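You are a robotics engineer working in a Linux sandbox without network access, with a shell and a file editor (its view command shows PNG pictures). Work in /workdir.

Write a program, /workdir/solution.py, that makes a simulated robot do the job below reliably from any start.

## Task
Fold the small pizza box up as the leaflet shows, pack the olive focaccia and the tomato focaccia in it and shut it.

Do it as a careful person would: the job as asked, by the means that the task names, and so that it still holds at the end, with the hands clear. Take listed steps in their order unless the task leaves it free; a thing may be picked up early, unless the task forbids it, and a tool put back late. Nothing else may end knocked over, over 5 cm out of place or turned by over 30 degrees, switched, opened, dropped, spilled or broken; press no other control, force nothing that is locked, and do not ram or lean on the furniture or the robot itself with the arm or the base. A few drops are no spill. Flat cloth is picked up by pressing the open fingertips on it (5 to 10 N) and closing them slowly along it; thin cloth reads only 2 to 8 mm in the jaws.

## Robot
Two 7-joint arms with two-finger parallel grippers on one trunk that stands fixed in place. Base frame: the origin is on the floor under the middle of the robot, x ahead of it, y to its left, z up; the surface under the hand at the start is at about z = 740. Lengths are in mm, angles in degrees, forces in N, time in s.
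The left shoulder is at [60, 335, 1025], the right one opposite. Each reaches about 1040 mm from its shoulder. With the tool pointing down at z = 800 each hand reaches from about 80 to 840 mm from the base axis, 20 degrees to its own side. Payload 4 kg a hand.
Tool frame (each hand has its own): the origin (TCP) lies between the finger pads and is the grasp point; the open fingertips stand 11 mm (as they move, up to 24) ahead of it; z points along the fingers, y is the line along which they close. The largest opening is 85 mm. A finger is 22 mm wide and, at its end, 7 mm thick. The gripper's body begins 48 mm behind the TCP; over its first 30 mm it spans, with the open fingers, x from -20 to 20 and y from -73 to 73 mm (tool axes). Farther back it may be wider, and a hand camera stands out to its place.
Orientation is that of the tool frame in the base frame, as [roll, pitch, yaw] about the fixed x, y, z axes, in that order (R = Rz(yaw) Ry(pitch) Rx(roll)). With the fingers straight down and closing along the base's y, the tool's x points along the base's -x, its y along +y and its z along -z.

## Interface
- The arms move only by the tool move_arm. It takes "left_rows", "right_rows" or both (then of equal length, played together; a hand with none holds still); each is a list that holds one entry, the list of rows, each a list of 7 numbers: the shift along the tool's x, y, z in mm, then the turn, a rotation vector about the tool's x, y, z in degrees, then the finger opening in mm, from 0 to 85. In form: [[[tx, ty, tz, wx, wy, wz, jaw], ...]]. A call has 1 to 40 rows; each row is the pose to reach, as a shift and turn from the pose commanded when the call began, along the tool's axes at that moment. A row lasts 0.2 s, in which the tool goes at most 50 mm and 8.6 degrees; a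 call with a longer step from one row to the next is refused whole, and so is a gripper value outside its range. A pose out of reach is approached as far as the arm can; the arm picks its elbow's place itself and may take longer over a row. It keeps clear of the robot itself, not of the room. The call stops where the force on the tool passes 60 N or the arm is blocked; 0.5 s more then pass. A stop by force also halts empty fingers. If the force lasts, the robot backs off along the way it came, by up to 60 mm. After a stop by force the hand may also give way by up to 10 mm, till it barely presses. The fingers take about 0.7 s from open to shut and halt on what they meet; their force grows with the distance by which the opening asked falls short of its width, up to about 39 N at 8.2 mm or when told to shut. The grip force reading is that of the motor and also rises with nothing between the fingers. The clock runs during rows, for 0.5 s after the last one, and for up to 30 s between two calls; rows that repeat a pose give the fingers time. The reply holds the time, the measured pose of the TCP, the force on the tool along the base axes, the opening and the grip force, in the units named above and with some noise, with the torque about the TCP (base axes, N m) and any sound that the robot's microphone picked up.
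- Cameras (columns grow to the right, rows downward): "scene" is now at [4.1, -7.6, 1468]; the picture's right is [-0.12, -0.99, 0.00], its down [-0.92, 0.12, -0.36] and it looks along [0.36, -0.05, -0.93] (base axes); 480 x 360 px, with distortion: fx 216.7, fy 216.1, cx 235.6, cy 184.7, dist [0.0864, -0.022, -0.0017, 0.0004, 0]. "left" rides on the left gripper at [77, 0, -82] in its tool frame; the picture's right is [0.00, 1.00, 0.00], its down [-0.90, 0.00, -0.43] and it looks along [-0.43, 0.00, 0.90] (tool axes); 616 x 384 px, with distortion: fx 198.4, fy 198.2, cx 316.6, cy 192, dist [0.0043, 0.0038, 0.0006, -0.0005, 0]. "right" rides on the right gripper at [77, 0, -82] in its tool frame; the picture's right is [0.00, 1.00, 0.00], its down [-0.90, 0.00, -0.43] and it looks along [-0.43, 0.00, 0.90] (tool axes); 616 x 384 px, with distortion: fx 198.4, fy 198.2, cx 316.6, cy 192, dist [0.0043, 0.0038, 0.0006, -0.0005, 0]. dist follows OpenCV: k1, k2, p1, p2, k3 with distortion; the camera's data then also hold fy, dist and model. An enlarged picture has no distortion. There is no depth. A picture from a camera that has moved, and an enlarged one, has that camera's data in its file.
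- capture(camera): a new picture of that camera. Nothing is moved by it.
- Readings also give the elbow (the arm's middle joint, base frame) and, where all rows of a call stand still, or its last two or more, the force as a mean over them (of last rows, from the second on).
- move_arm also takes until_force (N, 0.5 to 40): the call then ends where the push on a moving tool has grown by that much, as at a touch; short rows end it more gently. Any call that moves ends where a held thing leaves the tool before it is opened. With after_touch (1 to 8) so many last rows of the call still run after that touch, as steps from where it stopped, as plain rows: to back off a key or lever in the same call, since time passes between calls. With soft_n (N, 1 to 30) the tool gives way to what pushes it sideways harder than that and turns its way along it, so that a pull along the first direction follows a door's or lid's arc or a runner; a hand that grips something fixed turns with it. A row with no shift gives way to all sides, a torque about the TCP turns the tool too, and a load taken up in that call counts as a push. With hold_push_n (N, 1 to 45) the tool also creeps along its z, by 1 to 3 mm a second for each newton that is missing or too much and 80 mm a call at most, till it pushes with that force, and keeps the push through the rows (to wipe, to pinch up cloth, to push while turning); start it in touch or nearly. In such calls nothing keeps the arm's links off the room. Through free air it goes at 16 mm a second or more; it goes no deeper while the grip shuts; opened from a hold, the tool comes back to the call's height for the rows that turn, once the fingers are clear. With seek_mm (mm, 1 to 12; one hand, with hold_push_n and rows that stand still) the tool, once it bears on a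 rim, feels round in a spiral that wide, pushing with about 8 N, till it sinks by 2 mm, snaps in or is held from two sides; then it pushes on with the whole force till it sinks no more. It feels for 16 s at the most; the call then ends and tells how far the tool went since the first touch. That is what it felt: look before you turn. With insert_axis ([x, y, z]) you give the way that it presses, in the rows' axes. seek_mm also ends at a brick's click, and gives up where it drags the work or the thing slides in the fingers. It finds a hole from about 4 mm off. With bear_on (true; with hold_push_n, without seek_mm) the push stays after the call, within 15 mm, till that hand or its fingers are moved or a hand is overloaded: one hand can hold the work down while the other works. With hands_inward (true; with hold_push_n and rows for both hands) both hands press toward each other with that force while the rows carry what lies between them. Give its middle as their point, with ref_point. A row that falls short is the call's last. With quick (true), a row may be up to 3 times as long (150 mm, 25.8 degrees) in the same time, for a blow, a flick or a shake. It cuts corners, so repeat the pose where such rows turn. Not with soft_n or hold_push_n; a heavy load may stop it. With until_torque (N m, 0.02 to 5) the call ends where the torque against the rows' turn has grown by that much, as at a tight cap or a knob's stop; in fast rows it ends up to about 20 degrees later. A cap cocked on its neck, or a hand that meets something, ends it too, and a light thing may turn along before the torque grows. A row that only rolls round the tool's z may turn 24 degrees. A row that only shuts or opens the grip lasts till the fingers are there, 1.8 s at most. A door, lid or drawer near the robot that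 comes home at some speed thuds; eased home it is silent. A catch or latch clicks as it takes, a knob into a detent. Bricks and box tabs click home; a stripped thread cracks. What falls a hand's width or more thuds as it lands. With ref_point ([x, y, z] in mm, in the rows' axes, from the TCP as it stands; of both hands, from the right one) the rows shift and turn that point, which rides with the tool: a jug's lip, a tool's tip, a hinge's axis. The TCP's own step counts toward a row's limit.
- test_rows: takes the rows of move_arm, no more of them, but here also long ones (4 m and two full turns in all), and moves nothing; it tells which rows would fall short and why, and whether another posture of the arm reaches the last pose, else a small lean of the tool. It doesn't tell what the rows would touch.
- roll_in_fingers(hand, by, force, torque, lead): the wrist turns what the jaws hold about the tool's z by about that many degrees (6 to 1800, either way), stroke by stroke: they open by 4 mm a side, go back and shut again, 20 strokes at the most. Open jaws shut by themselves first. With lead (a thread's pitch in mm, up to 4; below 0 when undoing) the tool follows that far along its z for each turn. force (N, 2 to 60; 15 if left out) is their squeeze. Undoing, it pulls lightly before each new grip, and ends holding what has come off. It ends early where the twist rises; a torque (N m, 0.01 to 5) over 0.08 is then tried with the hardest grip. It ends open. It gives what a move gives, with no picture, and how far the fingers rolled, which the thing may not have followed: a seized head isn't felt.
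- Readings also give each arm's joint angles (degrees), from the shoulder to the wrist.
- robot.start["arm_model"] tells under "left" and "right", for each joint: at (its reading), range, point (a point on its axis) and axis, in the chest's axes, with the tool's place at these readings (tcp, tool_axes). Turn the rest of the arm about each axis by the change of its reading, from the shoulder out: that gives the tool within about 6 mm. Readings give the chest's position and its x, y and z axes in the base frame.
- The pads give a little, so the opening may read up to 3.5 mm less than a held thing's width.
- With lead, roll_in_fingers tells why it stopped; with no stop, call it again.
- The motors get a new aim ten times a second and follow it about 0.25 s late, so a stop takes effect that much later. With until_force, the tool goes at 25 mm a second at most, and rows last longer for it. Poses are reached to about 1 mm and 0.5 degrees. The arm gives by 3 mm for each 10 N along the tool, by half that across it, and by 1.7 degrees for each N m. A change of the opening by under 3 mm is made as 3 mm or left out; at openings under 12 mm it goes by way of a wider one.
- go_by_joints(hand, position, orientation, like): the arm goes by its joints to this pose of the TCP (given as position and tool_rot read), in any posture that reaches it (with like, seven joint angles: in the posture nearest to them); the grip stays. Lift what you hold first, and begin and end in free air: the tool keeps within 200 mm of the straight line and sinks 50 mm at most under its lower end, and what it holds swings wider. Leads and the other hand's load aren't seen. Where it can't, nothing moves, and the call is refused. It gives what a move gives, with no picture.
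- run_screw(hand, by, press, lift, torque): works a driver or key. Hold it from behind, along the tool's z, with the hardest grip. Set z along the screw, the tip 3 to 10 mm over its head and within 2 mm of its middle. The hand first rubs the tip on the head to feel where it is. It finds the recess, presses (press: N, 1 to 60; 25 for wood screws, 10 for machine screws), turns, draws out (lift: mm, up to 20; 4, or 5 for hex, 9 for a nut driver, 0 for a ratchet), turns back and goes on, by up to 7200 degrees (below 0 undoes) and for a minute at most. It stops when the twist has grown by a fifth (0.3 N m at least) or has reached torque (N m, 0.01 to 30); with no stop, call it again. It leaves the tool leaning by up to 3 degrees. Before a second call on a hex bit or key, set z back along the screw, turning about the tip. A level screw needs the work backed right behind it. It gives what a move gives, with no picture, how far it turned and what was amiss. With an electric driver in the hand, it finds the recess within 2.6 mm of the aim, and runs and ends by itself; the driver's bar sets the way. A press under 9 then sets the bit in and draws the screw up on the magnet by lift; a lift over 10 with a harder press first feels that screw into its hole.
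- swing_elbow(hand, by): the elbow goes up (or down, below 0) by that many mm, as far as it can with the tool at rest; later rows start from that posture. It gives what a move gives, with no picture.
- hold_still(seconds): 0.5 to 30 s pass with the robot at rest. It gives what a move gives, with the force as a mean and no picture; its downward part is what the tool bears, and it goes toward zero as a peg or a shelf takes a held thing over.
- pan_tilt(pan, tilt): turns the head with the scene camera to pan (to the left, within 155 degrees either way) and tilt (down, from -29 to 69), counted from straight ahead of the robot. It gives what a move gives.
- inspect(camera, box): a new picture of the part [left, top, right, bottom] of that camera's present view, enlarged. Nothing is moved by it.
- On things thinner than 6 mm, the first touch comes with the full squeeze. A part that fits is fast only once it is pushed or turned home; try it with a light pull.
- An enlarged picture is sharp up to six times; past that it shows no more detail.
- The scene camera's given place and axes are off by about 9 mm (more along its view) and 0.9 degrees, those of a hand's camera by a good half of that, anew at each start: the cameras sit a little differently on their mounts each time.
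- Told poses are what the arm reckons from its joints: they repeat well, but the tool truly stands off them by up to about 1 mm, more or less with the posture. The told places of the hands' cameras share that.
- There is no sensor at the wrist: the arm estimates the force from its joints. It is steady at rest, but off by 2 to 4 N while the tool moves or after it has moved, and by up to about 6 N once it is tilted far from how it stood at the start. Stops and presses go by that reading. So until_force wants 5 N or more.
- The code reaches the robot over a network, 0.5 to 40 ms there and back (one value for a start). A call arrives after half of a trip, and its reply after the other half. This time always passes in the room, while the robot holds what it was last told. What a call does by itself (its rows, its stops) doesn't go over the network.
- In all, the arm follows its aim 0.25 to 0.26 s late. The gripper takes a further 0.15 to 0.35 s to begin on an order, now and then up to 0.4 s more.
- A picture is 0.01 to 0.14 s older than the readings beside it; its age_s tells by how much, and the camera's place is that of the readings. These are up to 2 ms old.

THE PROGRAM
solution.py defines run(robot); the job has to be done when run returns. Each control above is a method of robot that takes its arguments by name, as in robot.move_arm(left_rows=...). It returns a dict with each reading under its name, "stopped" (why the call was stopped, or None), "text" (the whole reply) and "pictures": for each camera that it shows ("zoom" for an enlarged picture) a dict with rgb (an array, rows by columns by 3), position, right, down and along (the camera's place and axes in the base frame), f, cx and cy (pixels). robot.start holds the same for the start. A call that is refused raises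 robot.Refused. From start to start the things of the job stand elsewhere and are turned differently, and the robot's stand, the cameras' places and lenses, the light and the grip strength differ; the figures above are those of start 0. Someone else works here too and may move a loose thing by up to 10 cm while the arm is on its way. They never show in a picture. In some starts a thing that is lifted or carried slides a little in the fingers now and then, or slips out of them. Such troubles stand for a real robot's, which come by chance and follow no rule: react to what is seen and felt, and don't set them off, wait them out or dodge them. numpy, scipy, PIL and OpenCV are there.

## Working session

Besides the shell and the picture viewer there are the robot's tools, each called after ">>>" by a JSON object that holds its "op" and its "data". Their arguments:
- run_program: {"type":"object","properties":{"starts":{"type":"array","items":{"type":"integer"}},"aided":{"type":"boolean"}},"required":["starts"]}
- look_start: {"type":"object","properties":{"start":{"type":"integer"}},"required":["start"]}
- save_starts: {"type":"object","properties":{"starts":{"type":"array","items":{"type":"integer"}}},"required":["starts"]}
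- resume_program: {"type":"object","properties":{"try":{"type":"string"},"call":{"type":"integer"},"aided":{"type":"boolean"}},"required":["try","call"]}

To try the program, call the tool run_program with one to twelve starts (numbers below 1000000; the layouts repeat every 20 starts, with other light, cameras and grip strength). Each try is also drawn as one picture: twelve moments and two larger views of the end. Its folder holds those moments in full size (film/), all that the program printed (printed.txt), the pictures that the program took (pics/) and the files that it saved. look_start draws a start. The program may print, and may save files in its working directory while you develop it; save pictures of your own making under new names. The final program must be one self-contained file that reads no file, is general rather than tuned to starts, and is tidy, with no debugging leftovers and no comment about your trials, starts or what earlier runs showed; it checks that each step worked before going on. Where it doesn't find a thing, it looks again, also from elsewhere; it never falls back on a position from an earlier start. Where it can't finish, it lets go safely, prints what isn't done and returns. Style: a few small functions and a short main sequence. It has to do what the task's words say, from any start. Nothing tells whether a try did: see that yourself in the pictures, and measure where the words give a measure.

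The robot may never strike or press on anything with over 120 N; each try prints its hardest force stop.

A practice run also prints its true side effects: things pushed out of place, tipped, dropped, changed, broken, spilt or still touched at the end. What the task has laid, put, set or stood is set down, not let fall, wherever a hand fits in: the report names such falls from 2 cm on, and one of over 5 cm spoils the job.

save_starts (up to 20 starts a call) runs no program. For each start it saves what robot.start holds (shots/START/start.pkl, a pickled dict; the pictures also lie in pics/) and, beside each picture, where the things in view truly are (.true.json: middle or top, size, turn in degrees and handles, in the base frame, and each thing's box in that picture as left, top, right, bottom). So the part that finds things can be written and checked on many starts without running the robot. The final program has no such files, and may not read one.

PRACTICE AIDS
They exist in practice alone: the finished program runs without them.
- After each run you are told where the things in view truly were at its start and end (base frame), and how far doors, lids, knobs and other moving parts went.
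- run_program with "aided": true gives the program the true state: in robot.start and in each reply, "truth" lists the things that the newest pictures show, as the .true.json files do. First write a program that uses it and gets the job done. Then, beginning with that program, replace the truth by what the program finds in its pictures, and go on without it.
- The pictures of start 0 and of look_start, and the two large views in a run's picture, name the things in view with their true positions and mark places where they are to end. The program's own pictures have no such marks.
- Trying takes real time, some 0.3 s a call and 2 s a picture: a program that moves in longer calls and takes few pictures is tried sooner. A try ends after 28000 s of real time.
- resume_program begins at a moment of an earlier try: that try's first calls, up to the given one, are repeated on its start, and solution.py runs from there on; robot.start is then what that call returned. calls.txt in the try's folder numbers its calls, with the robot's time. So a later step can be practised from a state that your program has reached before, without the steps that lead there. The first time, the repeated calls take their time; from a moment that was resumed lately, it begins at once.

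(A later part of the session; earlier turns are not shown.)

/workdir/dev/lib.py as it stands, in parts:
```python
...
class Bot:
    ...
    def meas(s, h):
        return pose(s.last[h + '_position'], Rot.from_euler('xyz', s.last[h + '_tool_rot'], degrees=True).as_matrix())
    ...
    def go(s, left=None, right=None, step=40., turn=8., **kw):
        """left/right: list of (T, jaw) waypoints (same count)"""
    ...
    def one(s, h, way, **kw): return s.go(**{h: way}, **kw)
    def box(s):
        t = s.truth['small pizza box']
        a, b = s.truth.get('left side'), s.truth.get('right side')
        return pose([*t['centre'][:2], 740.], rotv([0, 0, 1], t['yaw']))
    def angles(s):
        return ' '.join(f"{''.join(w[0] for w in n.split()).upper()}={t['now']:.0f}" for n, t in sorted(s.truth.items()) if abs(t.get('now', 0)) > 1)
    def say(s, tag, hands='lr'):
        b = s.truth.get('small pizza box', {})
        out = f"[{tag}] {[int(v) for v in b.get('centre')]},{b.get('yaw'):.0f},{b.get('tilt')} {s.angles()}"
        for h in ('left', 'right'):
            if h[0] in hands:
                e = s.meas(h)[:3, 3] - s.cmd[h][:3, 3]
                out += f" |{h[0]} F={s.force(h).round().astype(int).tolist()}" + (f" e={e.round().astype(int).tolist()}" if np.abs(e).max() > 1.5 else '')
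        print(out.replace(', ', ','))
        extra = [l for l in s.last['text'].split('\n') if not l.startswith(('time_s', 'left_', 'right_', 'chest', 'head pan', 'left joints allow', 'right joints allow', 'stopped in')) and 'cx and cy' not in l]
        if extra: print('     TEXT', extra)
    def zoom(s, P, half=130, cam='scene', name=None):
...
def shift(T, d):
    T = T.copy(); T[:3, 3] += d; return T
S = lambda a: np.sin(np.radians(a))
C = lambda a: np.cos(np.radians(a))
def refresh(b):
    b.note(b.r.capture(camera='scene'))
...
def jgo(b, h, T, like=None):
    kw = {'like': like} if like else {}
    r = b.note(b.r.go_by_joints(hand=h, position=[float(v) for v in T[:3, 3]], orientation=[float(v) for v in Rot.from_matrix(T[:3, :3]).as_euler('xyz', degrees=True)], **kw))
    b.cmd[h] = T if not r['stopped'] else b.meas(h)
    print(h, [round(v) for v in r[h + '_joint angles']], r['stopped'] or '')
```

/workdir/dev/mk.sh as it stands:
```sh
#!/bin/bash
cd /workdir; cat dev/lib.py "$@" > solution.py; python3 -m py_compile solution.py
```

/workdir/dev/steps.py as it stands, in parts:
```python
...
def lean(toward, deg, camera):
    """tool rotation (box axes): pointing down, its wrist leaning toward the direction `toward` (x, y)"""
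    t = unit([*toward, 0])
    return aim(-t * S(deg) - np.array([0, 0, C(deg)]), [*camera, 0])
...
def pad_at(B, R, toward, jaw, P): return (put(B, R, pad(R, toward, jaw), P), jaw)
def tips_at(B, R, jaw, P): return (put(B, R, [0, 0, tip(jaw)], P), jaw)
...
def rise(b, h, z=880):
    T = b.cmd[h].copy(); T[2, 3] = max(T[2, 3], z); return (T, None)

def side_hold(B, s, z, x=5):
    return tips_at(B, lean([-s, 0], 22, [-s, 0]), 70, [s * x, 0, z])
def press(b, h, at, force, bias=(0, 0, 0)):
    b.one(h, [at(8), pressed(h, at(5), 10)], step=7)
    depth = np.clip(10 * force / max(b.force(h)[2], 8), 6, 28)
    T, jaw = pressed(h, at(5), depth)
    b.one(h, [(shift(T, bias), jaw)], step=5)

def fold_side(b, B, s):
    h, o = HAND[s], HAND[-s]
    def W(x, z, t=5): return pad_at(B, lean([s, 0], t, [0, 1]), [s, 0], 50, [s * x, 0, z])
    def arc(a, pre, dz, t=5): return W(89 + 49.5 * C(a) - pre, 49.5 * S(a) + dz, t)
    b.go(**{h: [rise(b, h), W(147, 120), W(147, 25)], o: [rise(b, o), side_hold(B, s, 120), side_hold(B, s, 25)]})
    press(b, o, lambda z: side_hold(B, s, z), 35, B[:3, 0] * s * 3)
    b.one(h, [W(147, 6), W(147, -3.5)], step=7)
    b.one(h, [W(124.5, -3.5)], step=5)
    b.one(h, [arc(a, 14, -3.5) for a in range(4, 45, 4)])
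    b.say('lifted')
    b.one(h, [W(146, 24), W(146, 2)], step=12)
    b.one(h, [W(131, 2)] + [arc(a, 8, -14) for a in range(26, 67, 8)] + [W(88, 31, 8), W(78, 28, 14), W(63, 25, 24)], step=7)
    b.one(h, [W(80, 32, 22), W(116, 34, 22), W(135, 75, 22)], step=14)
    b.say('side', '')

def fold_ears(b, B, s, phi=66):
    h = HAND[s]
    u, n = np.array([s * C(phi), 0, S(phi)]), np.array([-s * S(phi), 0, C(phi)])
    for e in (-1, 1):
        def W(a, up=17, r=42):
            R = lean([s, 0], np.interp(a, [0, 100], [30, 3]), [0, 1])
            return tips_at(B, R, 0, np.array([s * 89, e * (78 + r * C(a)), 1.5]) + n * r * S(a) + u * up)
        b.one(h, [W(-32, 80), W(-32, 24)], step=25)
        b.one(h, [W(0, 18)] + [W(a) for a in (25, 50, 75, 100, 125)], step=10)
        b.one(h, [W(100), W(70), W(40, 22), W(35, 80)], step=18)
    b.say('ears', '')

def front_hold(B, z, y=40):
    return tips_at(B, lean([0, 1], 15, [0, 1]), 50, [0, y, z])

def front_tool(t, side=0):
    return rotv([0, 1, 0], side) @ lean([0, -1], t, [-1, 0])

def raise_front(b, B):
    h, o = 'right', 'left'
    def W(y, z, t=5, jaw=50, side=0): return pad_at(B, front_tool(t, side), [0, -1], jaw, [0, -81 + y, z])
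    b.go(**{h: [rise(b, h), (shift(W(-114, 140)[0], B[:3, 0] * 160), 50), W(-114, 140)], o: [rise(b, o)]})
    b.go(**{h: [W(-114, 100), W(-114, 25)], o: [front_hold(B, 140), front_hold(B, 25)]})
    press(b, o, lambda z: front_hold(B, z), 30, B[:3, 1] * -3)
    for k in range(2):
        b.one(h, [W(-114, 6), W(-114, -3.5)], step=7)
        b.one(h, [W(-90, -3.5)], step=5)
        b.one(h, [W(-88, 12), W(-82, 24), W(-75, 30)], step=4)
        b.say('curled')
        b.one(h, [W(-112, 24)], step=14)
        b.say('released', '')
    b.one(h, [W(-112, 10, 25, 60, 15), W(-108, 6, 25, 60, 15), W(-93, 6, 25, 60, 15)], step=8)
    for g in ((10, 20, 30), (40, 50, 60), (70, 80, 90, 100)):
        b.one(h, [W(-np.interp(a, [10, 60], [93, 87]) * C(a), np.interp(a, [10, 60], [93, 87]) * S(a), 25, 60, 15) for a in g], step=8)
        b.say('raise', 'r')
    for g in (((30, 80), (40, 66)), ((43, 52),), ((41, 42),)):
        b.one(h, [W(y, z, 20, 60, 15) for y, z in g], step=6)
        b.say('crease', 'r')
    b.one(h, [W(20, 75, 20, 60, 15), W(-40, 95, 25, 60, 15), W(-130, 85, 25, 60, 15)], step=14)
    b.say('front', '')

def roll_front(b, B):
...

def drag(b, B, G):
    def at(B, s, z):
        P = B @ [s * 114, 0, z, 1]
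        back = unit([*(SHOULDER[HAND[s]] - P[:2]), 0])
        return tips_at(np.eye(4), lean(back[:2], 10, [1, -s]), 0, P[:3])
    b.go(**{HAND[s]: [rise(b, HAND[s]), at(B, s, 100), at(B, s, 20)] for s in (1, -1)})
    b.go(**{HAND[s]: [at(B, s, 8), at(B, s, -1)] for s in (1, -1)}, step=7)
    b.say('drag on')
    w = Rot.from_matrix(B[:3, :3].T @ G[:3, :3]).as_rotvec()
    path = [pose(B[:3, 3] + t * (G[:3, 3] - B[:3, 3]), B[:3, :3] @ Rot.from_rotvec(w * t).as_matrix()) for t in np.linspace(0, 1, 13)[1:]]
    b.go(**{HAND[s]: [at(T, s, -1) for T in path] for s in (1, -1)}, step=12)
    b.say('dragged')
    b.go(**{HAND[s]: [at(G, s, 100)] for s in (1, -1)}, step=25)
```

View /workdir/runs/026_start8/film.png

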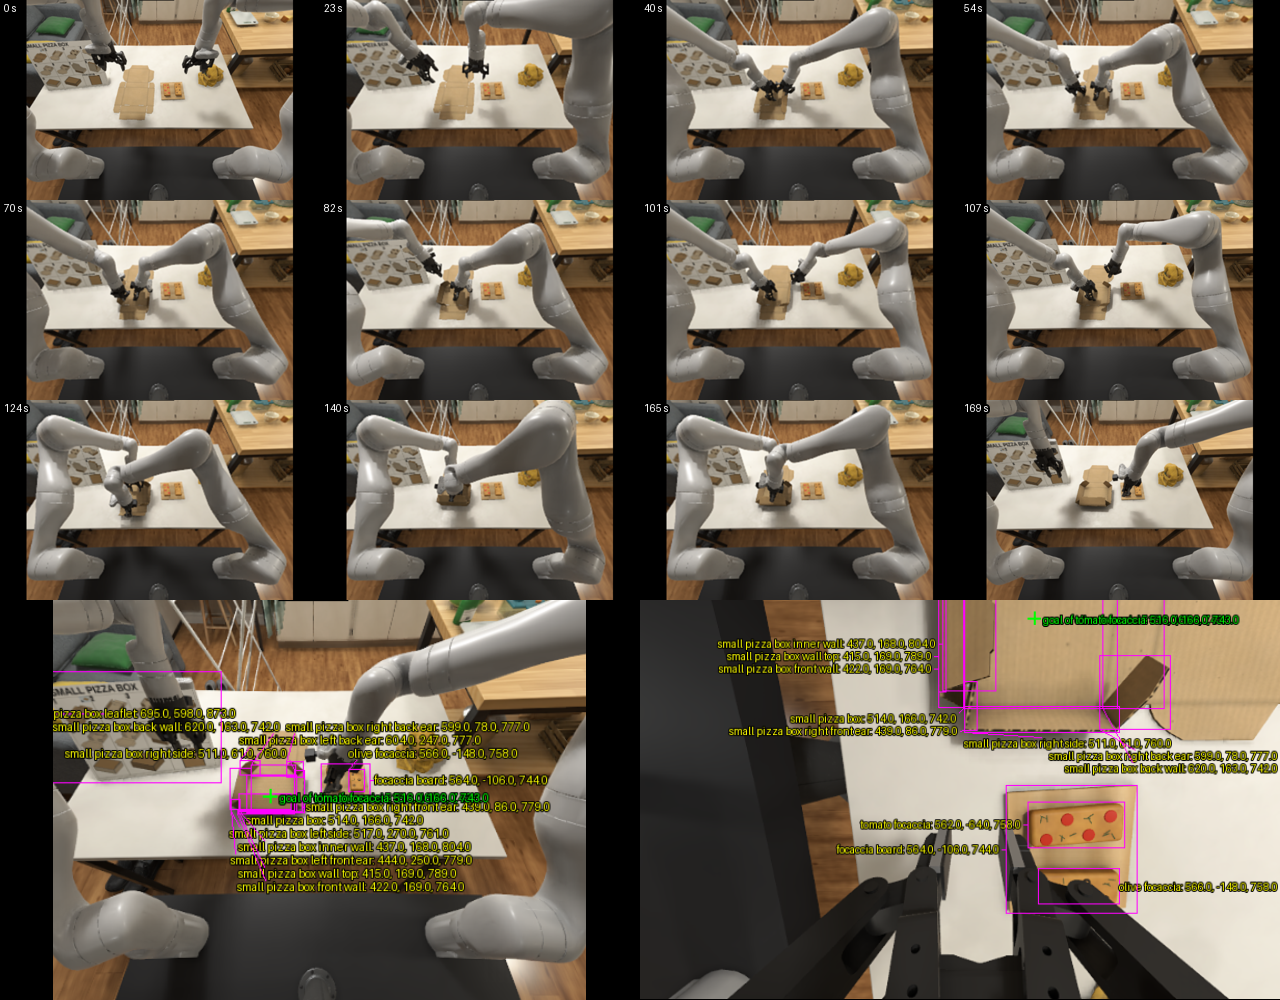

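```bash
cd /workdir; ls runs; ls runs/*/pics/*zoom*.png | head -40; cat shots/8/pics/*scene*.true.json | head -c 5000
```

```text
002_start15
003_start15
004_start8
005_start4
006_start8
007_start8
008_start8
009_start8
010_start8
011_start8
012_start8
013_start8
014_start8
015_start8
016_start8
017_start8
018_start8
019_start8
020_start8
021_start8
022_start8
023_start8
024_start8
025_start8
026_start8
runs/002_start15/pics/003_zoom.png
runs/002_start15/pics/004_zoom.png
runs/002_start15/pics/005_zoom.png
runs/002_start15/pics/006_zoom.png
runs/002_start15/pics/007_zoom.png
runs/002_start15/pics/008_zoom.png
runs/002_start15/pics/009_zoom.png
runs/002_start15/pics/012_zoom.png
runs/003_start15/pics/003_zoom.png
runs/003_start15/pics/004_zoom.png
runs/003_start15/pics/005_zoom.png
runs/003_start15/pics/006_zoom.png
runs/003_start15/pics/007_zoom.png
runs/003_start15/pics/008_zoom.png
runs/003_start15/pics/009_zoom.png
runs/003_start15/pics/010_zoom.png
runs/003_start15/pics/011_zoom.png
runs/003_start15/pics/012_zoom.png
runs/004_start8/pics/004_zoom.png
runs/004_start8/pics/005_zoom.png
runs/004_start8/pics/006_zoom.png
runs/004_start8/pics/007_zoom.png
runs/004_start8/pics/010_zoom.png
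runs/004_start8/pics/011_zoom.png
runs/004_start8/pics/012_zoom.png
runs/004_start8/pics/013_zoom.png
runs/004_start8/pics/018_zoom.png
runs/004_start8/pics/021_zoom.png
runs/004_start8/pics/023_zoom.png
runs/004_start8/pics/027_zoom.png
runs/005_start4/pics/003_zoom.png
runs/005_start4/pics/004_zoom.png
runs/005_start4/pics/005_zoom.png
runs/005_start4/pics/006_zoom.png
runs/005_start4/pics/007_zoom.png
runs/005_start4/pics/008_zoom.png
runs/005_start4/pics/009_zoom.png
runs/005_start4/pics/010_zoom.png
runs/005_start4/pics/011_zoom.png
runs/005_start4/pics/012_zoom.png
{"time_s": 0.0, "things": [{"name": "small pizza box", "centre": [515.0, 166.0, 741.0], "size": [178.0, 163.0, 3.0], "yaw": -92.0, "tilt": 0, "foot_top_z": [740.0, 743.0], "box": [170, 157, 220, 191]}, {"name": "olive focaccia", "centre": [566.0, -148.0, 758.0], "size": [46.0, 110.0, 19.0], "yaw": 90.0, "tilt": 0, "foot_top_z": [749.0, 768.0], "box": [266, 149, 280, 172]}, {"name": "small pizza box inside", "top": [517.0, 166.0, 743.0], "size": [151.0, 126.0], "yaw": -92.0}, {"name": "tomato focaccia", "centre": [562.0, -64.0, 758.0], "size": [46.0, 110.0, 19.0], "yaw": 94.0, "tilt": 0, "foot_top_z": [749.0, 768.0], "box": [246, 150, 259, 174]}, {"name": "focaccia board", "centre": [564.0, -106.0, 744.0], "size": [170.0, 160.0, 9.0], "yaw": 92.0, "tilt": 0, "foot_top_z": [740.0, 749.0], "box": [241, 147, 285, 180]}, {"name": "small pizza box left side", "centre": [519.0, 280.0, 741.0], "moves": "turns", "axis": [1.0, -0.03, 0.0], "pivot": [518.0, 255.0, 741.0], "now": 0.0, "shut_open": [90.0, 0.0], "box": [158, 157, 178, 189]}, {"name": "small pizza box left front ear", "centre": [412.0, 283.0, 741.0], "handles": [[389.0, 274.0, 741.0]], "moves": "turns", "axis": [0.03, 1.0, 0.0], "pivot": [441.0, 283.0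, 741.0], "now": -0.0, "shut_open": [90.0, 0.0], "box": [156, 189, 170, 204]}, {"name": "small pizza box front wall", "centre": [409.0, 170.0, 741.0], "moves": "turns", "axis": [0.03, 1.0, 0.0], "pivot": [434.0, 169.0, 741.0], "now": -0.0, "shut_open": [90.0, 0.0], "box": [168, 190, 217, 203]}, {"name": "small pizza box wall top", "centre": [381.0, 171.0, 741.0], "moves": "turns", "axis": [0.03, 1.0, 0.0], "pivot": [385.0, 171.0, 741.0], "now": -0.0, "shut_open": [90.0, 0.0], "box": [168, 201, 214, 204]}, {"name": "small pizza box left back ear", "centre": [625.0, 276.0, 741.0], "handles": [[645.0, 265.0, 741.0]], "moves": "turns", "axis": [-0.03, -1.0, 0.0], "pivot": [597.0, 278.0, 741.0], "now": 0.0, "shut_open": [90.0, 0.0], "box": [167, 147, 179, 157]}, {"name": "small pizza box back wall", "centre": [622.0, 162.0, 741.0], "moves": "turns", "axis": [-0.03, -1.0, 0.0], "pivot": [597.0, 163.0, 741.0], "now": -0.0, "shut_open": [90.0, 0.0], "box": [178, 148, 220, 158]}, {"name": "small pizza box inner wall", "centre": [354.0, 172.0, 741.0], "handles": [[338.0, 172.0, 741.0]], "moves": "turns", "axis": [0.03, 1.0, 0.0], "pivot": [378.0, 171.0, 741.0], "now": 0.0, "shut_open": [90.0, 0.0], "box": [167, 203, 214, 217]}, {"name": "small pizza box right side", "centre": [511.0, 52.0, 741.0], "moves": "turns", "axis": [-1.0, 0.03, 0.0], "pivot": [512.0, 77.0, 741.0], "now": 0.0, "shut_open": [90.0, 0.0], "box": [217, 159, 231, 191]}, {"name": "small pizza box right front ear", "centre": [404.0, 56.0, 741.0], "handles": [[381.0, 61.0, 741.0]], "moves": "turns", "axis": [0.03, 1.0, 0.0], "pivot": [433.0, 55.0, 741.0], "now": -0.0, "shut_open": [90.0, 0.0], "box": [216, 190, 229, 205]}, {"name": "small pizza box right back ear", "centre": [617.0, 49.0, 741.0], "handles": [[638.0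, 53.0, 741.0]], "moves": "turns", "axis": [-0.03, -1.0, 0.0], "pivot": [590.0, 49.0, 741.0], "now": 0.0, "shut_open": [90.0, 0.0], "box": [220, 149, 231, 159]}, {"name": "small yellow t-shirt", "centre": [698.0, -411.0, 772.0], "corners": [[597.0, -360.0, 744.0], [745.0, -528.0, 748.0], [797.0, -455.0, 742.0], [627.0, -311.0, 743.0]], "top_z": 851.0, "own_corners": [[619.0, -415.0, 741.0], [691.0, -407.0, 741.0], [747.0, -509.0, 741.0], [643.0, -334.0, 741.0]], "lies_open": 0.21, "neck": [782.0, -434.0, 745.0], "box": [309, 113, 356, 156]}]}
```

```bash
cd /workdir; python3 - <<'E'
s=open('dev/steps.py').read()
a=s.index("    for g in (((30, 80), (40, 66))"); e=s.index("    b.one(h, [W(20, 75, 20, 60, 15)")
s=s[:a]+s[e:]
s=s.replace("b.one(h, [W(20, 75, 20, 60, 15), W(-40, 95","b.one(h, [W(-40, 95")
s=s.replace("""    b.one(h, [W(80, 32, 22), W(116, 34, 22), W(135, 75, 22)], step=14)
""","""    b.say('over', h[0])
    for z in deep:
        b.one(h, [W(57, z, 24)], step=4)
        b.say(f'deep {z}', h[0])
    b.one(h, [W(60, 20, 24), W(80, 32, 22), W(116, 34, 22), W(135, 75, 22)], step=14)
""").replace("def fold_side(b, B, s):","def fold_side(b, B, s, deep=()):")
open('dev/steps.py','w').write(s)
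E
cat > dev/e11.py <<'E'

def run(robot):
    b = Bot(robot)
    B = b.box(); c = B[:3, 3]
    jgo(b, 'left', side_hold(B, 1, 200, -80)[0], [0, 30, 0, 90, 0, 60, -110])
    jgo(b, 'right', tips_at(B, lean([1, 0], 3, [0, 1]), 85, [150, 0, 200])[0], [0, 30, 0, 90, 0, 60, -30])
    refresh(b)
    fold_side(b, b.box(), 1, (16, 8, 0, -8))
    fold_side(b, b.box(), -1, (16, 8, 0, -8, -16))
    b.zoom(c + [0, 0, 20], 120)
    b.say('end')
E
dev/mk.sh dev/steps.py dev/e11.py
```

```text
(no output)
```

>>> {"op": "run_program", "data": {"starts": [8], "aided": true}}

```text
start 8: the program ran to its end; ended at 77 s after 33 calls; force stops 0; side effects: pizza is still touched; picture: runs/027_start8/film.png
truly, at the start (base frame, mm): small pizza box middle [515.0, 166.0, 741.0], turned -92.0 degrees; olive focaccia middle [566.0, -148.0, 758.0], turned 90.0 degrees; small pizza box inside top [517.0, 166.0, 743.0], turned -92.0 degrees; tomato focaccia middle [562.0, -64.0, 758.0], turned 94.0 degrees; focaccia board middle [564.0, -106.0, 744.0], turned 92.0 degrees; small pizza box left side middle [519.0, 280.0, 741.0], turned to 0.0 degrees (shut 90.0, open 0.0); small pizza box left front ear middle [412.0, 283.0, 741.0], turned to -0.0 degrees (shut 90.0, open 0.0); small pizza box front wall middle [409.0, 170.0, 741.0], turned to -0.0 degrees (shut 90.0, open 0.0); small pizza box wall top middle [381.0, 171.0, 741.0], turned to -0.0 degrees (shut 90.0, open 0.0); small pizza box left back ear middle [625.0, 276.0, 741.0], turned to 0.0 degrees (shut 90.0, open 0.0); small pizza box back wall middle [622.0, 162.0, 741.0], turned to -0.0 degrees (shut 90.0, open 0.0); small pizza box inner wall middle [354.0, 172.0, 741.0], turned to 0.0 degrees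 (shut 90.0, open 0.0); small pizza box right side middle [511.0, 52.0, 741.0], turned to 0.0 degrees (shut 90.0, open 0.0); small pizza box right front ear middle [404.0, 56.0, 741.0], turned to -0.0 degrees (shut 90.0, open 0.0); small pizza box right back ear middle [617.0, 49.0, 741.0], turned to 0.0 degrees (shut 90.0, open 0.0); small yellow t-shirt middle [698.0, -411.0, 772.0], its own corners (two of the hem, then the upper outer ends) [[619.0, -415.0, 741.0], [691.0, -407.0, 741.0], [747.0, -509.0, 741.0], [643.0, -334.0, 741.0]], the middle of its top edge [782.0, -434.0, 745.0], 21% lying open
truly, at the end (base frame, mm): small pizza box middle [516.0, 168.0, 741.0], turned -92.0 degrees; olive focaccia middle [566.0, -148.0, 758.0], turned 90.0 degrees; small pizza box inside top [518.0, 168.0, 743.0], turned -92.0 degrees; tomato focaccia middle [562.0, -64.0, 758.0], turned 94.0 degrees; small pizza box left side middle [519.0, 260.0, 766.0], turned to 82.8 degrees (shut 90.0, open 0.0); small pizza box right side middle [514.0, 75.0, 766.0], turned to 81.8 degrees (shut 90.0, open 0.0); small pizza box front wall middle [410.0, 171.0, 742.0], turned to 0.1 degrees (shut 90.0, open 0.0); small pizza box back wall middle [623.0, 165.0, 741.0], turned to 0.0 degrees (shut 90.0, open 0.0); small pizza box left back ear middle [624.0, 262.0, 765.0], turned to -12.1 degrees (shut 90.0, open 0.0); small pizza box left front ear middle [412.0, 269.0, 765.0], turned to -12.2 degrees (shut 90.0, open 0.0); small pizza box wall top middle [382.0, 172.0, 742.0], turned to -0.0 degrees (shut 90.0, open 0.0); small pizza box right back ear middle [619.0, 67.0, 765.0], turned to -11.1 degrees (shut 90.0, open 0.0); small pizza box right front ear middle [406.0, 73.0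, 765.0], turned to -11.1 degrees (shut 90.0, open 0.0); small pizza box inner wall middle [355.0, 173.0, 742.0], turned to -0.0 degrees (shut 90.0, open 0.0); small pizza box lid middle [723.0, 162.0, 742.0], turned to -0.0 degrees (shut 90.0, open 0.0); small pizza box left lid wing middle [730.0, 265.0, 742.0], turned to -0.0 degrees (shut 90.0, open 0.0)
truly, parts that move: small pizza box left side turns from 90 (shut) to 0 (open) degrees: 0 at the start, 0 to 147.7 on the way, 82.8 at the end; small pizza box left front ear turns from 90 (shut) to 0 (open) degrees: -0 at the start, -30.8 to -0 on the way, -12.2 at the end; small pizza box front wall turns from 90 (shut) to 0 (open) degrees: -0 at the start, -0 to 0.3 on the way, 0.1 at the end; small pizza box wall top turns from 90 (shut) to 0 (open) degrees: -0 at the start, -0 to -0 on the way, -0 at the end; small pizza box left back ear turns from 90 (shut) to 0 (open) degrees: 0 at the start, -30.7 to 0 on the way, -12.1 at the end; small pizza box back wall turns from 90 (shut) to 0 (open) degrees: -0 at the start, -0 to -0 on the way, 0 at the end; small pizza box inner wall turns from 90 (shut) to 0 (open) degrees: 0 at the start, 0 to 0 on the way, -0 at the end; small pizza box right side turns from 90 (shut) to 0 (open) degrees: 0 at the start, 0 to 147.2 on the way, 81.8 at the end
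left [-22, 30, -26, 92, -11, 61, -84] 
right [25, 40, -21, 70, 12, 70, -47] 
[lifted] [515,166,741],-92,0 RS=45 |l F=[-3,4,32] e=[3,1,16] |r F=[-4,-14,8] e=[1,-10,2]
[over] [515,166,741],-92,0 RS=132 |r F=[-1,-9,-1] e=[1,-6,-2]
[deep 16] [516,166,741],-92,0 RBE=-6 RFE=-6 RS=138 |r F=[-8,-19,12] e=[1,-9,5]
[deep 8] [516,166,741],-92,0 RBE=-17 RFE=-17 RS=143 |r F=[-8,-19,18] e=[0,-10,9]
[deep 0] [516,168,741],-92,0 RBE=-30 RFE=-30 RS=147 |r F=[-1,-12,7] e=[3,-9,3]
[deep -8] [516,168,741],-92,0 RBE=-25 RFE=-25 RS=144 |r F=[1,-7,4] e=[2,-6,1]
[side] [516,168,741],-92,0 RBE=-11 RFE=-11 RS=82
[lifted] [516,168,741],-92,0 LS=45 RBE=-11 RFE=-11 RS=82 |l F=[-2,14,6] e=[1,10,3] |r F=[-6,-9,33] e=[4,2,24]
[over] [516,168,741],-92,0 LS=133 RBE=-11 RFE=-11 RS=82 |l F=[1,8,-2] e=[2,5,-1]
[deep 16] [516,168,741],-92,0 LBE=-8 LFE=-8 LS=139 RBE=-11 RFE=-11 RS=82 |l F=[-2,15,12] e=[2,9,5]
[deep 8] [516,168,741],-92,0 LBE=-25 LFE=-25 LS=146 RBE=-11 RFE=-11 RS=82 |l F=[-4,16,12] e=[2,11,4]
[deep 0] [516,168,741],-92,0 LBE=-31 LFE=-31 LS=148 RBE=-11 RFE=-11 RS=82 |l F=[-2,19,8] e=[3,13,4]
[deep -8] [516,168,741],-92,0 LBE=-25 LFE=-25 LS=144 RBE=-11 RFE=-11 RS=82 |l F=[0,5,1] e=[2,4,1]
[deep -16] [516,168,741],-92,0 LBE=-24 LFE=-24 LS=144 RBE=-11 RFE=-11 RS=82 |l F=[0,4,5] e=[2,3,3]
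[side] [516,168,741],-92,0 LBE=-12 LFE=-12 LS=83 RBE=-11 RFE=-11 RS=82
[end] [516,168,741],-92,0 LBE=-12 LFE=-12 LS=83 RBE=-11 RFE=-11 RS=82 |l F=[0,0,-2] |r F=[-6,-9,32] e=[4,2,24]
```

```bash
cd /workdir
cat >> dev/lib.py <<'E'
def resync(b, up=70):
    b.go(**{h: [(shift(b.cmd[h], [0, 0, up]), None)] * 3 for h in ('left', 'right')})
    for h in b.cmd: b.cmd[h] = b.meas(h)
    refresh(b)
E
python3 - <<'E'
s=open('/workdir/dev/steps.py').read()
s=s.replace("def fold_ears(b, B, s, phi=66)","def fold_ears(b, B, s, phi=82)").replace("[W(-32, 80), W(-32, 24)]","[W(-42, 80), W(-42, 24)]").replace("[W(0, 18)] +","[W(-20, 20), W(0, 18)] +")
open('/workdir/dev/steps.py','w').write(s)
E
cat > dev/m3.py <<'E'

def run(robot):
    b = Bot(robot)
    resync(b, 40)
    B = b.box(); c = B[:3, 3]
    press(b, 'right', lambda z: side_hold(B, -1, z), 15)
    fold_ears(b, b.box(), -1)
    B = b.box()
    b.go(left=[rise(b, 'left'), side_hold(B, 1, 120), side_hold(B, 1, 25)], right=[rise(b, 'right'), tips_at(B, lean([1, 0], 22, [0, 1]), 0, [140, -118, 120])])
    press(b, 'left', lambda z: side_hold(B, 1, z), 15)
    fold_ears(b, B, 1)
    raise_front(b, b.box())
    roll_front(b, b.box())
    b.go(left=[rise(b, 'left'), (shift(front_hold(B, 200, 0)[0], [0, 200, 0]), None)], right=[(shift(b.cmd['right'], [0, 0, 60]), None), (shift(b.cmd['right'], [0, -200, 60]), None)])
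    b.zoom(c + [0, 0, 20], 120)
    b.say('end')
E
dev/mk.sh dev/steps.py dev/m3.py; tail -4 runs/027_start8/calls.txt
```

```text
30 74.1 s move_arm
31 77.0 s move_arm
32 77.0 s capture
33 77.0 s inspect
```

>>> {"op": "resume_program", "data": {"try": "027_start8", "call": 31, "aided": true}}

```text
start 8: the program ran to its end; ended at 189 s after 55 calls; force stops 0; side effects: none; picture: runs/028_start8/film.png
truly, at the start (base frame, mm): small pizza box middle [515.0, 166.0, 741.0], turned -92.0 degrees; olive focaccia middle [566.0, -148.0, 758.0], turned 90.0 degrees; small pizza box inside top [517.0, 166.0, 743.0], turned -92.0 degrees; tomato focaccia middle [562.0, -64.0, 758.0], turned 94.0 degrees; focaccia board middle [564.0, -106.0, 744.0], turned 92.0 degrees; small pizza box left side middle [519.0, 280.0, 741.0], turned to 0.0 degrees (shut 90.0, open 0.0); small pizza box left front ear middle [412.0, 283.0, 741.0], turned to -0.0 degrees (shut 90.0, open 0.0); small pizza box front wall middle [409.0, 170.0, 741.0], turned to -0.0 degrees (shut 90.0, open 0.0); small pizza box wall top middle [381.0, 171.0, 741.0], turned to -0.0 degrees (shut 90.0, open 0.0); small pizza box left back ear middle [625.0, 276.0, 741.0], turned to 0.0 degrees (shut 90.0, open 0.0); small pizza box back wall middle [622.0, 162.0, 741.0], turned to -0.0 degrees (shut 90.0, open 0.0); small pizza box inner wall middle [354.0, 172.0, 741.0], turned to 0.0 degrees (shut 90.0, open 0.0); small pizza box right side middle [511.0, 52.0, 741.0], turned to 0.0 degrees (shut 90.0, open 0.0); small pizza box right front ear middle [404.0, 56.0, 741.0], turned to -0.0 degrees (shut 90.0, open 0.0); small pizza box right back ear middle [617.0, 49.0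, 741.0], turned to 0.0 degrees (shut 90.0, open 0.0); small yellow t-shirt middle [698.0, -411.0, 772.0], its own corners (two of the hem, then the upper outer ends) [[619.0, -415.0, 741.0], [691.0, -407.0, 741.0], [747.0, -509.0, 741.0], [643.0, -334.0, 741.0]], the middle of its top edge [782.0, -434.0, 745.0], 21% lying open
truly, at the end (base frame, mm): small pizza box middle [550.0, 166.0, 742.0], turned -91.0 degrees; olive focaccia middle [566.0, -148.0, 758.0], turned 90.0 degrees; small pizza box inside top [551.0, 166.0, 743.0], turned -91.0 degrees; tomato focaccia middle [562.0, -64.0, 758.0], turned 94.0 degrees; small pizza box right front ear middle [462.0, 97.0, 773.0], turned to 72.2 degrees (shut 90.0, open 0.0); small pizza box right side middle [549.0, 70.0, 765.0], turned to 72.7 degrees (shut 90.0, open 0.0); focaccia board middle [564.0, -106.0, 744.0], turned 92.0 degrees; small pizza box left side middle [551.0, 262.0, 765.0], turned to 73.6 degrees (shut 90.0, open 0.0); small pizza box inner wall middle [419.0, 168.0, 803.0], turned to 13.9 degrees (shut 90.0, open 0.0); small pizza box left front ear middle [464.0, 236.0, 773.0], turned to 72.9 degrees (shut 90.0, open 0.0); small pizza box wall top middle [430.0, 167.0, 778.0], turned to 10.8 degrees (shut 90.0, open 0.0); small pizza box front wall middle [450.0, 167.0, 758.0], turned to 43.4 degrees (shut 90.0, open 0.0); small pizza box left back ear middle [637.0, 236.0, 772.0], turned to 71.6 degrees (shut 90.0, open 0.0); small pizza box right back ear middle [635.0, 94.0, 773.0], turned to 73.6 degrees (shut 90.0, open 0.0); pizza box leaflet middle [691.0, 597.0, 873.0], turned -81.0 degrees; small pizza box back wall middle [656.0, 165.0, 741.0], turned to -0.0 degrees (shut 90.0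, open 0.0)
truly, parts that move: small pizza box left side turns from 90 (shut) to 0 (open) degrees: 0 at the start, 0 to 147.7 on the way, 73.6 at the end; small pizza box left front ear turns from 90 (shut) to 0 (open) degrees: -0 at the start, -30.8 to 145.3 on the way, 72.9 at the end; small pizza box front wall turns from 90 (shut) to 0 (open) degrees: -0 at the start, -0 to 84.8 on the way, 43.4 at the end; small pizza box wall top turns from 90 (shut) to 0 (open) degrees: -0 at the start, -0 to 27.1 on the way, 10.8 at the end; small pizza box left back ear turns from 90 (shut) to 0 (open) degrees: 0 at the start, -30.7 to 144 on the way, 71.6 at the end; small pizza box back wall turns from 90 (shut) to 0 (open) degrees: -0 at the start, -0 to -0 on the way, -0 at the end; small pizza box inner wall turns from 90 (shut) to 0 (open) degrees: 0 at the start, 0 to 33.1 on the way, 13.9 at the end; small pizza box right side turns from 90 (shut) to 0 (open) degrees: 0 at the start, 0 to 147.2 on the way, 72.7 at the end
[ears] [515,167,741],-92,0 LBE=72 LFE=73 LS=76 RBE=-11 RFE=-11 RS=82
[ears] [514,166,741],-92,0 LBE=72 LFE=73 LS=76 RBE=74 RFE=72 RS=76
[curled] [517,165,741],-92,0 IW=25 LBE=72 LFE=73 LS=76 RBE=74 RFE=72 RS=76 WT=18 |l F=[7,2,20] e=[8,-1,14] |r F=[-16,-2,6] e=[-10,1,3]
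[released] [517,165,741],-92,0 IW=8 LBE=72 LFE=73 LS=76 RBE=74 RFE=72 RS=76 WT=4
[curled] [517,165,741],-92,0 FW=2 IW=31 LBE=72 LFE=73 LS=76 RBE=74 RFE=72 RS=76 WT=20 |l F=[7,2,20] e=[8,-1,14] |r F=[-10,1,3] e=[-7,1,2]
[released] [516,165,741],-92,0 IW=11 LBE=72 LFE=73 LS=76 RBE=74 RFE=72 RS=76 WT=5
[raise] [516,165,741],-92,0 FW=16 IW=22 LBE=72 LFE=73 LS=76 RBE=74 RFE=72 RS=76 WT=14 |r F=[-3,-2,1]
[raise] [516,165,741],-92,0 FW=43 IW=24 LBE=72 LFE=73 LS=76 RBE=74 RFE=72 RS=76 WT=15 |r F=[-4,0,0] e=[-2,0,1]
[raise] [516,165,741],-92,0 FW=85 IW=22 LBE=72 LFE=88 LS=75 RBE=74 RFE=88 RS=74 WT=14 |r F=[-4,-1,4]
[front] [516,165,741],-92,0 FW=40 IW=12 LBE=72 LFE=73 LS=75 RBE=74 RFE=72 RS=74 WT=6
[roll (3,82,25,60) 60] [516,165,741],-92,0 FW=45 IW=12 LBE=72 LFE=73 LS=75 RBE=74 RFE=72 RS=74 WT=6 |r F=[-3,2,1]
[roll (20,68,25,60) 60] [516,165,741],-92,0 FW=54 IW=12 LBE=72 LFE=76 LS=74 RBE=74 RFE=76 RS=73 WT=6 |r F=[-4,1,2]
[roll (32,57,25,50) 51] [516,165,741],-92,0 FW=72 IW=12 LBE=72 LFE=84 LS=74 RBE=74 RFE=83 RS=73 WT=6 |r F=[-4,2,2]
[roll (39,51,25,48) 48] [516,165,741],-92,0 FW=82 IW=12 LBE=72 LFE=87 LS=74 RBE=74 RFE=87 RS=73 WT=6 |r F=[-5,0,3] e=[-2,1,1]
[roll (37,34,20,43) 44] [538,166,741],-91,0 FW=52 IW=26 LBE=72 LFE=75 LS=74 RBE=74 RFE=75 RS=73 WT=16 |r F=[-5,-2,9] e=[-3,3,5]
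[roll (29,21,12,33) 34] [544,167,741],-91,0 FW=45 IW=31 LBE=72 LFE=73 LS=74 RBE=74 RFE=72 RS=73 WT=20 |r F=[-7,0,11] e=[-4,5,6]
[roll (18,14,5,21) 22] [551,166,741],-90,0 FW=41 IW=33 LBE=72 LFE=73 LS=74 RBE=74 RFE=72 RS=73 WT=21 |r F=[-6,2,10] e=[-3,5,6]
[roll (13,12,2,15) 18] [551,166,741],-90,0 FW=46 IW=24 LBE=72 LFE=73 LS=74 RBE=74 RFE=72 RS=73 WT=25 |r F=[-2,1,16] e=[1,6,11]
[roll (8,12,0,9) 16] [551,166,741],-90,0 FW=52 IW=17 LBE=72 LFE=75 LS=74 RBE=74 RFE=75 RS=73 WT=27 |r F=[2,2,17] e=[5,5,14]
   SHORT ["right hand out of reach, approached as far as the arm can: row 1 (row 1: the arm can't take that pose from this posture; short by 0.0 mm and 3.0 degrees)"]
[locked] [549,166,741],-91,0 FW=46 IW=14 LBE=72 LFE=73 LS=74 RBE=74 RFE=72 RS=73 WT=11
[end] [550,166,742],-91,0 FW=43 IW=14 LBE=72 LFE=73 LS=74 RBE=74 RFE=72 RS=73 WT=11 |l F=[1,-1,2] e=[2,0,-2] |r F=[-2,0,0] e=[-10,-4,-20]
```

```bash
cd /workdir
python3 - <<'E'
s=open('/workdir/dev/steps.py').read()
a=s.index("def raise_front"); e=s.index("def drag")
new='''def curl_front(b, B):
    h, o = 'right', 'left'
    def W(y, z, t=5, jaw=50): return pad_at(B, front_tool(t), [0, -1], jaw, [0, -81 + y, z])
    b.go(**{h: [rise(b, h), (shift(W(-114, 140)[0], B[:3, 0] * 160), 50), W(-114, 140)], o: [rise(b, o)]})
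    b.go(**{h: [W(-114, 100), W(-114, 25)], o: [front_hold(B, 140), front_hold(B, 25)]})
    press(b, o, lambda z: front_hold(B, z), 35, B[:3, 1] * -3)
    b.one(h, [W(-114, 6), W(-114, -3.5)], step=7)
    b.one(h, [W(-90, -3.5)], step=5)
    b.one(h, [W(-88, 12), W(-82, 24), W(-77, 31)], step=4)
    b.say('curled', 'r')
    b.one(h, [W(-112, 24), W(-112, 0)], step=12)
    b.say('released', '')
    for g in (((-98, 0), (-93, 6), (-87, 14)), ((-80, 25), (-70, 34)), ((-59, 40), (-46, 42)), ((-33, 40), (-20, 33)), ((-12, 26),)):
        b.one(h, [W(*p) for p in g], step=6)
        b.say('curl', 'r')
    b.one(h, [W(-30, 38), W(-55, 40), W(-85, 30, 15)], step=14)
    b.say('curl rest', '')

def roll_front(b, B):
    h = 'right'
    def W(y, z, t, jaw=85): return pad_at(B, front_tool(t), [0, -1], jaw, [0, -81 + y, z])
    def arc(a):
        return W(-56 * C(a + 6) + np.interp(a, [0, 45, 88], [9, 5, -4]), 56 * S(a + 6) - np.interp(a, [0, 88], [4, 11]), np.interp(a, [0, 88], [15, 33]))
    b.one(h, [W(-80, 15, 15), W(-68, 2, 15), W(-62, 1, 15)], step=8)
    b.one(h, [arc(0)], step=5)
    b.say('at corner', 'r')
    for g in ((5, 10, 15, 20), (28, 36, 44), (52, 60, 68), (76, 82, 88)):
        b.one(h, [arc(a) for a in g], step=8)
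        b.say('raise', 'r')
    for p in ((45, 33, 58), (42, 20, 52), (36, 10, 47), (27, 5, 39), (19, 0, 28), (14, 0, 18), (12, 0, 12), (12, 0, 6)):
        b.one(h, [W(-1.5, *p)] * 2, step=6)
        b.say(f'roll {p} {b.last[h + "_opening"]:.0f}', 'r')
    b.one(h, [(None, 30)]); b.one(h, [W(-10, 80, 0, 30)], step=20)
    b.say('locked', '')

'''
s=s[:a]+new+s[e:]
open('/workdir/dev/steps.py','w').write(s)
E
cat > dev/m2.py <<'E'

def run(robot):
    b = Bot(robot)
    resync(b, 40)
    B = b.box(); c = B[:3, 3]
    curl_front(b, b.box())
    roll_front(b, b.box())
    b.go(left=[rise(b, 'left'), (shift(front_hold(B, 200, 0)[0], [0, 200, 0]), None)], right=[(shift(b.cmd['right'], [0, 0, 60]), None), (shift(b.cmd['right'], [0, -200, 60]), None)])
    b.zoom(c + [0, 0, 20], 120)
    b.say('end')
E
dev/mk.sh dev/steps.py dev/m2.py; sed -n 44,53p runs/028_start8/calls.txt
```

```text
44 107.9 s move_arm
45 109.9 s move_arm
46 111.3 s move_arm
47 112.8 s move_arm
48 116.5 s move_arm
49 119.0 s move_arm
50 122.1 s move_arm
51 126.6 s move_arm
52 129.2 s move_arm
53 130.6 s move_arm
```

>>> {"op": "resume_program", "data": {"try": "028_start8", "call": 50, "aided": true}}

```text
start 8: the program ran to its end; ended at 178 s after 36 calls; force stops 0; side effects: none; picture: runs/029_start8/film.png
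truly, at the start (base frame, mm): small pizza box middle [515.0, 166.0, 741.0], turned -92.0 degrees; olive focaccia middle [566.0, -148.0, 758.0], turned 90.0 degrees; small pizza box inside top [517.0, 166.0, 743.0], turned -92.0 degrees; tomato focaccia middle [562.0, -64.0, 758.0], turned 94.0 degrees; focaccia board middle [564.0, -106.0, 744.0], turned 92.0 degrees; small pizza box left side middle [519.0, 280.0, 741.0], turned to 0.0 degrees (shut 90.0, open 0.0); small pizza box left front ear middle [412.0, 283.0, 741.0], turned to -0.0 degrees (shut 90.0, open 0.0); small pizza box front wall middle [409.0, 170.0, 741.0], turned to -0.0 degrees (shut 90.0, open 0.0); small pizza box wall top middle [381.0, 171.0, 741.0], turned to -0.0 degrees (shut 90.0, open 0.0); small pizza box left back ear middle [625.0, 276.0, 741.0], turned to 0.0 degrees (shut 90.0, open 0.0); small pizza box back wall middle [622.0, 162.0, 741.0], turned to -0.0 degrees (shut 90.0, open 0.0); small pizza box inner wall middle [354.0, 172.0, 741.0], turned to 0.0 degrees (shut 90.0, open 0.0); small pizza box right side middle [511.0, 52.0, 741.0], turned to 0.0 degrees (shut 90.0, open 0.0); small pizza box right front ear middle [404.0, 56.0, 741.0], turned to -0.0 degrees (shut 90.0, open 0.0); small pizza box right back ear middle [617.0, 49.0, 741.0], turned to 0.0 degrees (shut 90.0, open 0.0); small yellow t-shirt middle [698.0, -411.0, 772.0], its own corners (two of the hem, then the upper outer ends) [[619.0, -415.0, 741.0], [691.0, -407.0, 741.0], [747.0, -509.0, 741.0], [643.0, -334.0, 741.0]], the middle of its top edge [782.0, -434.0, 745.0], 21% lying open
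truly, at the end (base frame, mm): small pizza box middle [515.0, 165.0, 742.0], turned -91.0 degrees; olive focaccia middle [566.0, -148.0, 758.0], turned 90.0 degrees; small pizza box inside top [516.0, 165.0, 743.0], turned -91.0 degrees; tomato focaccia middle [562.0, -64.0, 758.0], turned 94.0 degrees; small pizza box right side middle [512.0, 72.0, 766.0], turned to 81.5 degrees (shut 90.0, open 0.0); small pizza box right front ear middle [429.0, 103.0, 770.0], turned to 78.5 degrees (shut 90.0, open 0.0); focaccia board middle [564.0, -106.0, 744.0], turned 92.0 degrees; small pizza box left side middle [517.0, 258.0, 766.0], turned to 80.0 degrees (shut 90.0, open 0.0); small pizza box inner wall middle [407.0, 168.0, 802.0], turned to 68.3 degrees (shut 90.0, open 0.0); small pizza box wall top middle [396.0, 168.0, 779.0], turned to 7.0 degrees (shut 90.0, open 0.0); small pizza box right back ear middle [617.0, 65.0, 765.0], turned to -11.4 degrees (shut 90.0, open 0.0); small pizza box left back ear middle [603.0, 230.0, 770.0], turned to 71.9 degrees (shut 90.0, open 0.0); small pizza box front wall middle [416.0, 168.0, 759.0], turned to 45.0 degrees (shut 90.0, open 0.0); small pizza box back wall middle [621.0, 162.0, 742.0], turned to 0.1 degrees (shut 90.0, open 0.0); pizza box leaflet middle [691.0, 597.0, 873.0], turned -81.0 degrees; small pizza box left lid wing middle [728.0, 263.0, 742.0], turned to 0.0 degrees (shut 90.0, open 0.0)
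truly, parts that move: small pizza box left side turns from 90 (shut) to 0 (open) degrees: 0 at the start, 0 to 82.8 on the way, 80 at the end; small pizza box left front ear turns from 90 (shut) to 0 (open) degrees: -0 at the start, -12.2 to 145.3 on the way, 77.1 at the end; small pizza box front wall turns from 90 (shut) to 0 (open) degrees: -0 at the start, -0 to 88.3 on the way, 45 at the end; small pizza box wall top turns from 90 (shut) to 0 (open) degrees: -0 at the start, -0 to 19.4 on the way, 7 at the end; small pizza box left back ear turns from 90 (shut) to 0 (open) degrees: 0 at the start, -12.1 to 144 on the way, 71.9 at the end; small pizza box back wall turns from 90 (shut) to 0 (open) degrees: -0 at the start, -0 to 0.2 on the way, 0.1 at the end; small pizza box inner wall turns from 90 (shut) to 0 (open) degrees: 0 at the start, 0 to 135.6 on the way, 68.3 at the end; small pizza box right side turns from 90 (shut) to 0 (open) degrees: 0 at the start, 0 to 81.8 on the way, 81.5 at the end
72 LFE=73 LS=76 RBE=-11 RFE=72 RS=77 WT=18 |r F=[-14,0,6] e=[-11,2,1]
[released] [515,166,741],-92,0 IW=6 LBE=72 LFE=73 LS=76 RBE=-11 RFE=72 RS=77 WT=4
[curl] [515,166,741],-92,0 IW=15 LBE=72 LFE=73 LS=76 RBE=-11 RFE=72 RS=77 WT=12 |r F=[-12,-1,3] e=[-8,1,-1]
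[curl] [515,166,741],-92,0 FW=3 IW=43 LBE=72 LFE=73 LS=76 RBE=-11 RFE=72 RS=77 WT=19 |r F=[-7,0,2] e=[-3,1,-1]
[curl] [515,166,741],-92,0 FW=10 IW=69 LBE=72 LFE=73 LS=76 RBE=-11 RFE=72 RS=77 WT=19 |r F=[-6,1,2] e=[-3,0,-1]
[curl] [515,166,741],-92,0 FW=6 IW=121 LBE=72 LFE=76 LS=76 RBE=-11 RFE=76 RS=77 WT=18 |r F=[-5,0,1] e=[-1,0,-2]
[curl] [515,166,741],-92,0 FW=4 IW=136 LBE=72 LFE=80 LS=76 RBE=-11 RFE=80 RS=77 WT=18 |r F=[-5,0,2]
[curl rest] [515,166,741],-92,0 IW=68 LBE=72 LFE=73 LS=76 RBE=-11 RFE=72 RS=77 WT=8
[at corner] [515,166,741],-92,0 IW=73 LBE=72 LFE=73 LS=76 RBE=-11 RFE=72 RS=77 WT=8 |r F=[-16,-2,4] e=[-9,1,-2]
[raise] [516,166,741],-92,0 FW=16 IW=73 LBE=72 LFE=73 LS=76 RBE=-11 RFE=72 RS=77 WT=9 |r F=[-15,-2,1] e=[-10,1,-3]
[raise] [516,166,741],-92,0 FW=43 IW=68 LBE=72 LFE=73 LS=76 RBE=-11 RFE=73 RS=77 WT=10 |r F=[-13,-2,6] e=[-8,2,1]
[raise] [516,166,741],-92,0 FW=68 IW=68 LBE=72 LFE=82 LS=75 RBE=-11 RFE=82 RS=74 WT=8 |r F=[-4,0,0] e=[-2,0,-2]
[raise] [516,166,741],-92,0 FW=88 IW=64 LBE=72 LFE=93 LS=75 RBE=-11 RFE=94 RS=74 WT=7 |r F=[-4,0,4]
[roll (45,33,58) 59] [516,166,741],-92,0 FW=87 IW=63 LBE=72 LFE=89 LS=75 RBE=-11 RFE=90 RS=74 WT=6 |r F=[-3,1,1]
[roll (42,20,52) 52] [516,166,741],-92,0 FW=86 IW=65 LBE=72 LFE=89 LS=75 RBE=-11 RFE=90 RS=74 WT=6 |r F=[-5,0,2]
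[roll (36,10,47) 50] [516,166,741],-92,0 FW=83 IW=76 LBE=72 LFE=88 LS=75 RBE=-11 RFE=88 RS=75 WT=4 |r F=[-6,-2,5] e=[-2,0,2]
[roll (27,5,39) 48] [516,166,741],-92,0 FW=84 IW=84 LBE=72 LFE=88 LS=76 RBE=-11 RFE=88 RS=76 |r F=[-5,-5,16] e=[0,0,11]
[roll (19,0,28) 48] [516,166,741],-92,0 FW=83 IW=86 LBE=72 LFE=88 LS=77 RBE=-11 RFE=88 RS=77 WT=3 |r F=[-2,-4,20] e=[4,1,14]
[roll (14,0,18) 48] [516,166,741],-92,0 FW=83 IW=88 LBE=72 LFE=88 LS=77 RBE=-11 RFE=88 RS=77 WT=4 |r F=[4,-3,22] e=[9,1,16]
[roll (12,0,12) 48] [516,166,741],-92,0 FW=82 IW=90 LBE=72 LFE=88 LS=78 RBE=-11 RFE=88 RS=78 WT=4 |r F=[7,-1,21] e=[12,1,17]
[roll (12,0,6) 48] [516,166,741],-92,0 FW=76 IW=95 LBE=72 LFE=86 LS=80 RBE=-11 RFE=86 RS=80 WT=8 |r F=[5,-2,18] e=[9,1,14]
[locked] [515,165,741],-91,0 FW=51 IW=70 LBE=72 LFE=79 LS=80 RBE=-11 RFE=80 RS=82 WT=7
[end] [515,165,742],-91,0 FW=45 IW=68 LBE=72 LFE=77 LS=80 RBE=-11 RFE=78 RS=82 WT=7 |l F=[-1,0,-1] |r F=[-1,0,0]
```

```bash
cd /workdir; sed -n 32,60p runs/028_start8/calls.txt | tr '\n' ';'; python3 - <<'E'
s=open('/workdir/dev/steps.py').read()
s=s.replace("((-33, 40), (-20, 33)), ((-12, 26),)):","((-33, 40), (-22, 33)), ((-18, 24), (-18, 17))):")
s=s.replace("b.one(h, [W(-30, 38), W(-55, 40), W(-85, 30, 15)], step=14)","b.one(h, [W(-30, 34), W(-55, 38), W(-85, 30, 15)], step=14)")
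s=s.replace("((45, 33, 58), (42, 20, 52), (36, 10, 47), (27, 5, 39), (19, 0, 28), (14, 0, 18), (12, 0, 12), (12, 0, 6))","((46, 33, 44), (42, 18, 40), (35, 8, 35), (29, 0, 27), (22, 0, 19), (18, 0, 12), (18, 0, 4), (10, 0, 4))")
open('/workdir/dev/steps.py','w').write(s)
s=open('/workdir/dev/lib.py').read()
s=s.replace('''out = f"[{tag}] {[int(v) for v in b.get('centre')]},{b.get('yaw'):.0f},{b.get('tilt')} {s.angles()}"''',
'''now = {'box': f"{[int(v) for v in b.get('centre')]},{b.get('yaw'):.0f},{b.get('tilt')}", **dict(a.split('=') for a in s.angles().split())}
        old = getattr(s, 'said', {}); s.said = now
        out = f"[{tag}] " + ' '.join(f"{k}={now.get(k, 0)}" for k in {**old, **now} if old.get(k) != now.get(k))''')
open('/workdir/dev/lib.py','w').write(s)
E
dev/mk.sh dev/steps.py dev/m2.py
```

```text
32 78.6 s move_arm;33 78.6 s capture;34 81.2 s move_arm;35 82.8 s move_arm;36 84.0 s move_arm;37 86.3 s move_arm;38 90.0 s move_arm;39 92.5 s move_arm;40 95.8 s move_arm;41 99.5 s move_arm;42 102.2 s move_arm;43 103.2 s move_arm;44 107.9 s move_arm;45 109.9 s move_arm;46 111.3 s move_arm;47 112.8 s move_arm;48 116.5 s move_arm;49 119.0 s move_arm;50 122.1 s move_arm;51 126.6 s move_arm;52 129.2 s move_arm;53 130.6 s move_arm;54 135.5 s move_arm;55 139.1 s move_arm;56 141.1 s move_arm;57 142.5 s move_arm;58 144.1 s move_arm;59 145.6 s move_arm;60 148.3 s move_arm;
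```

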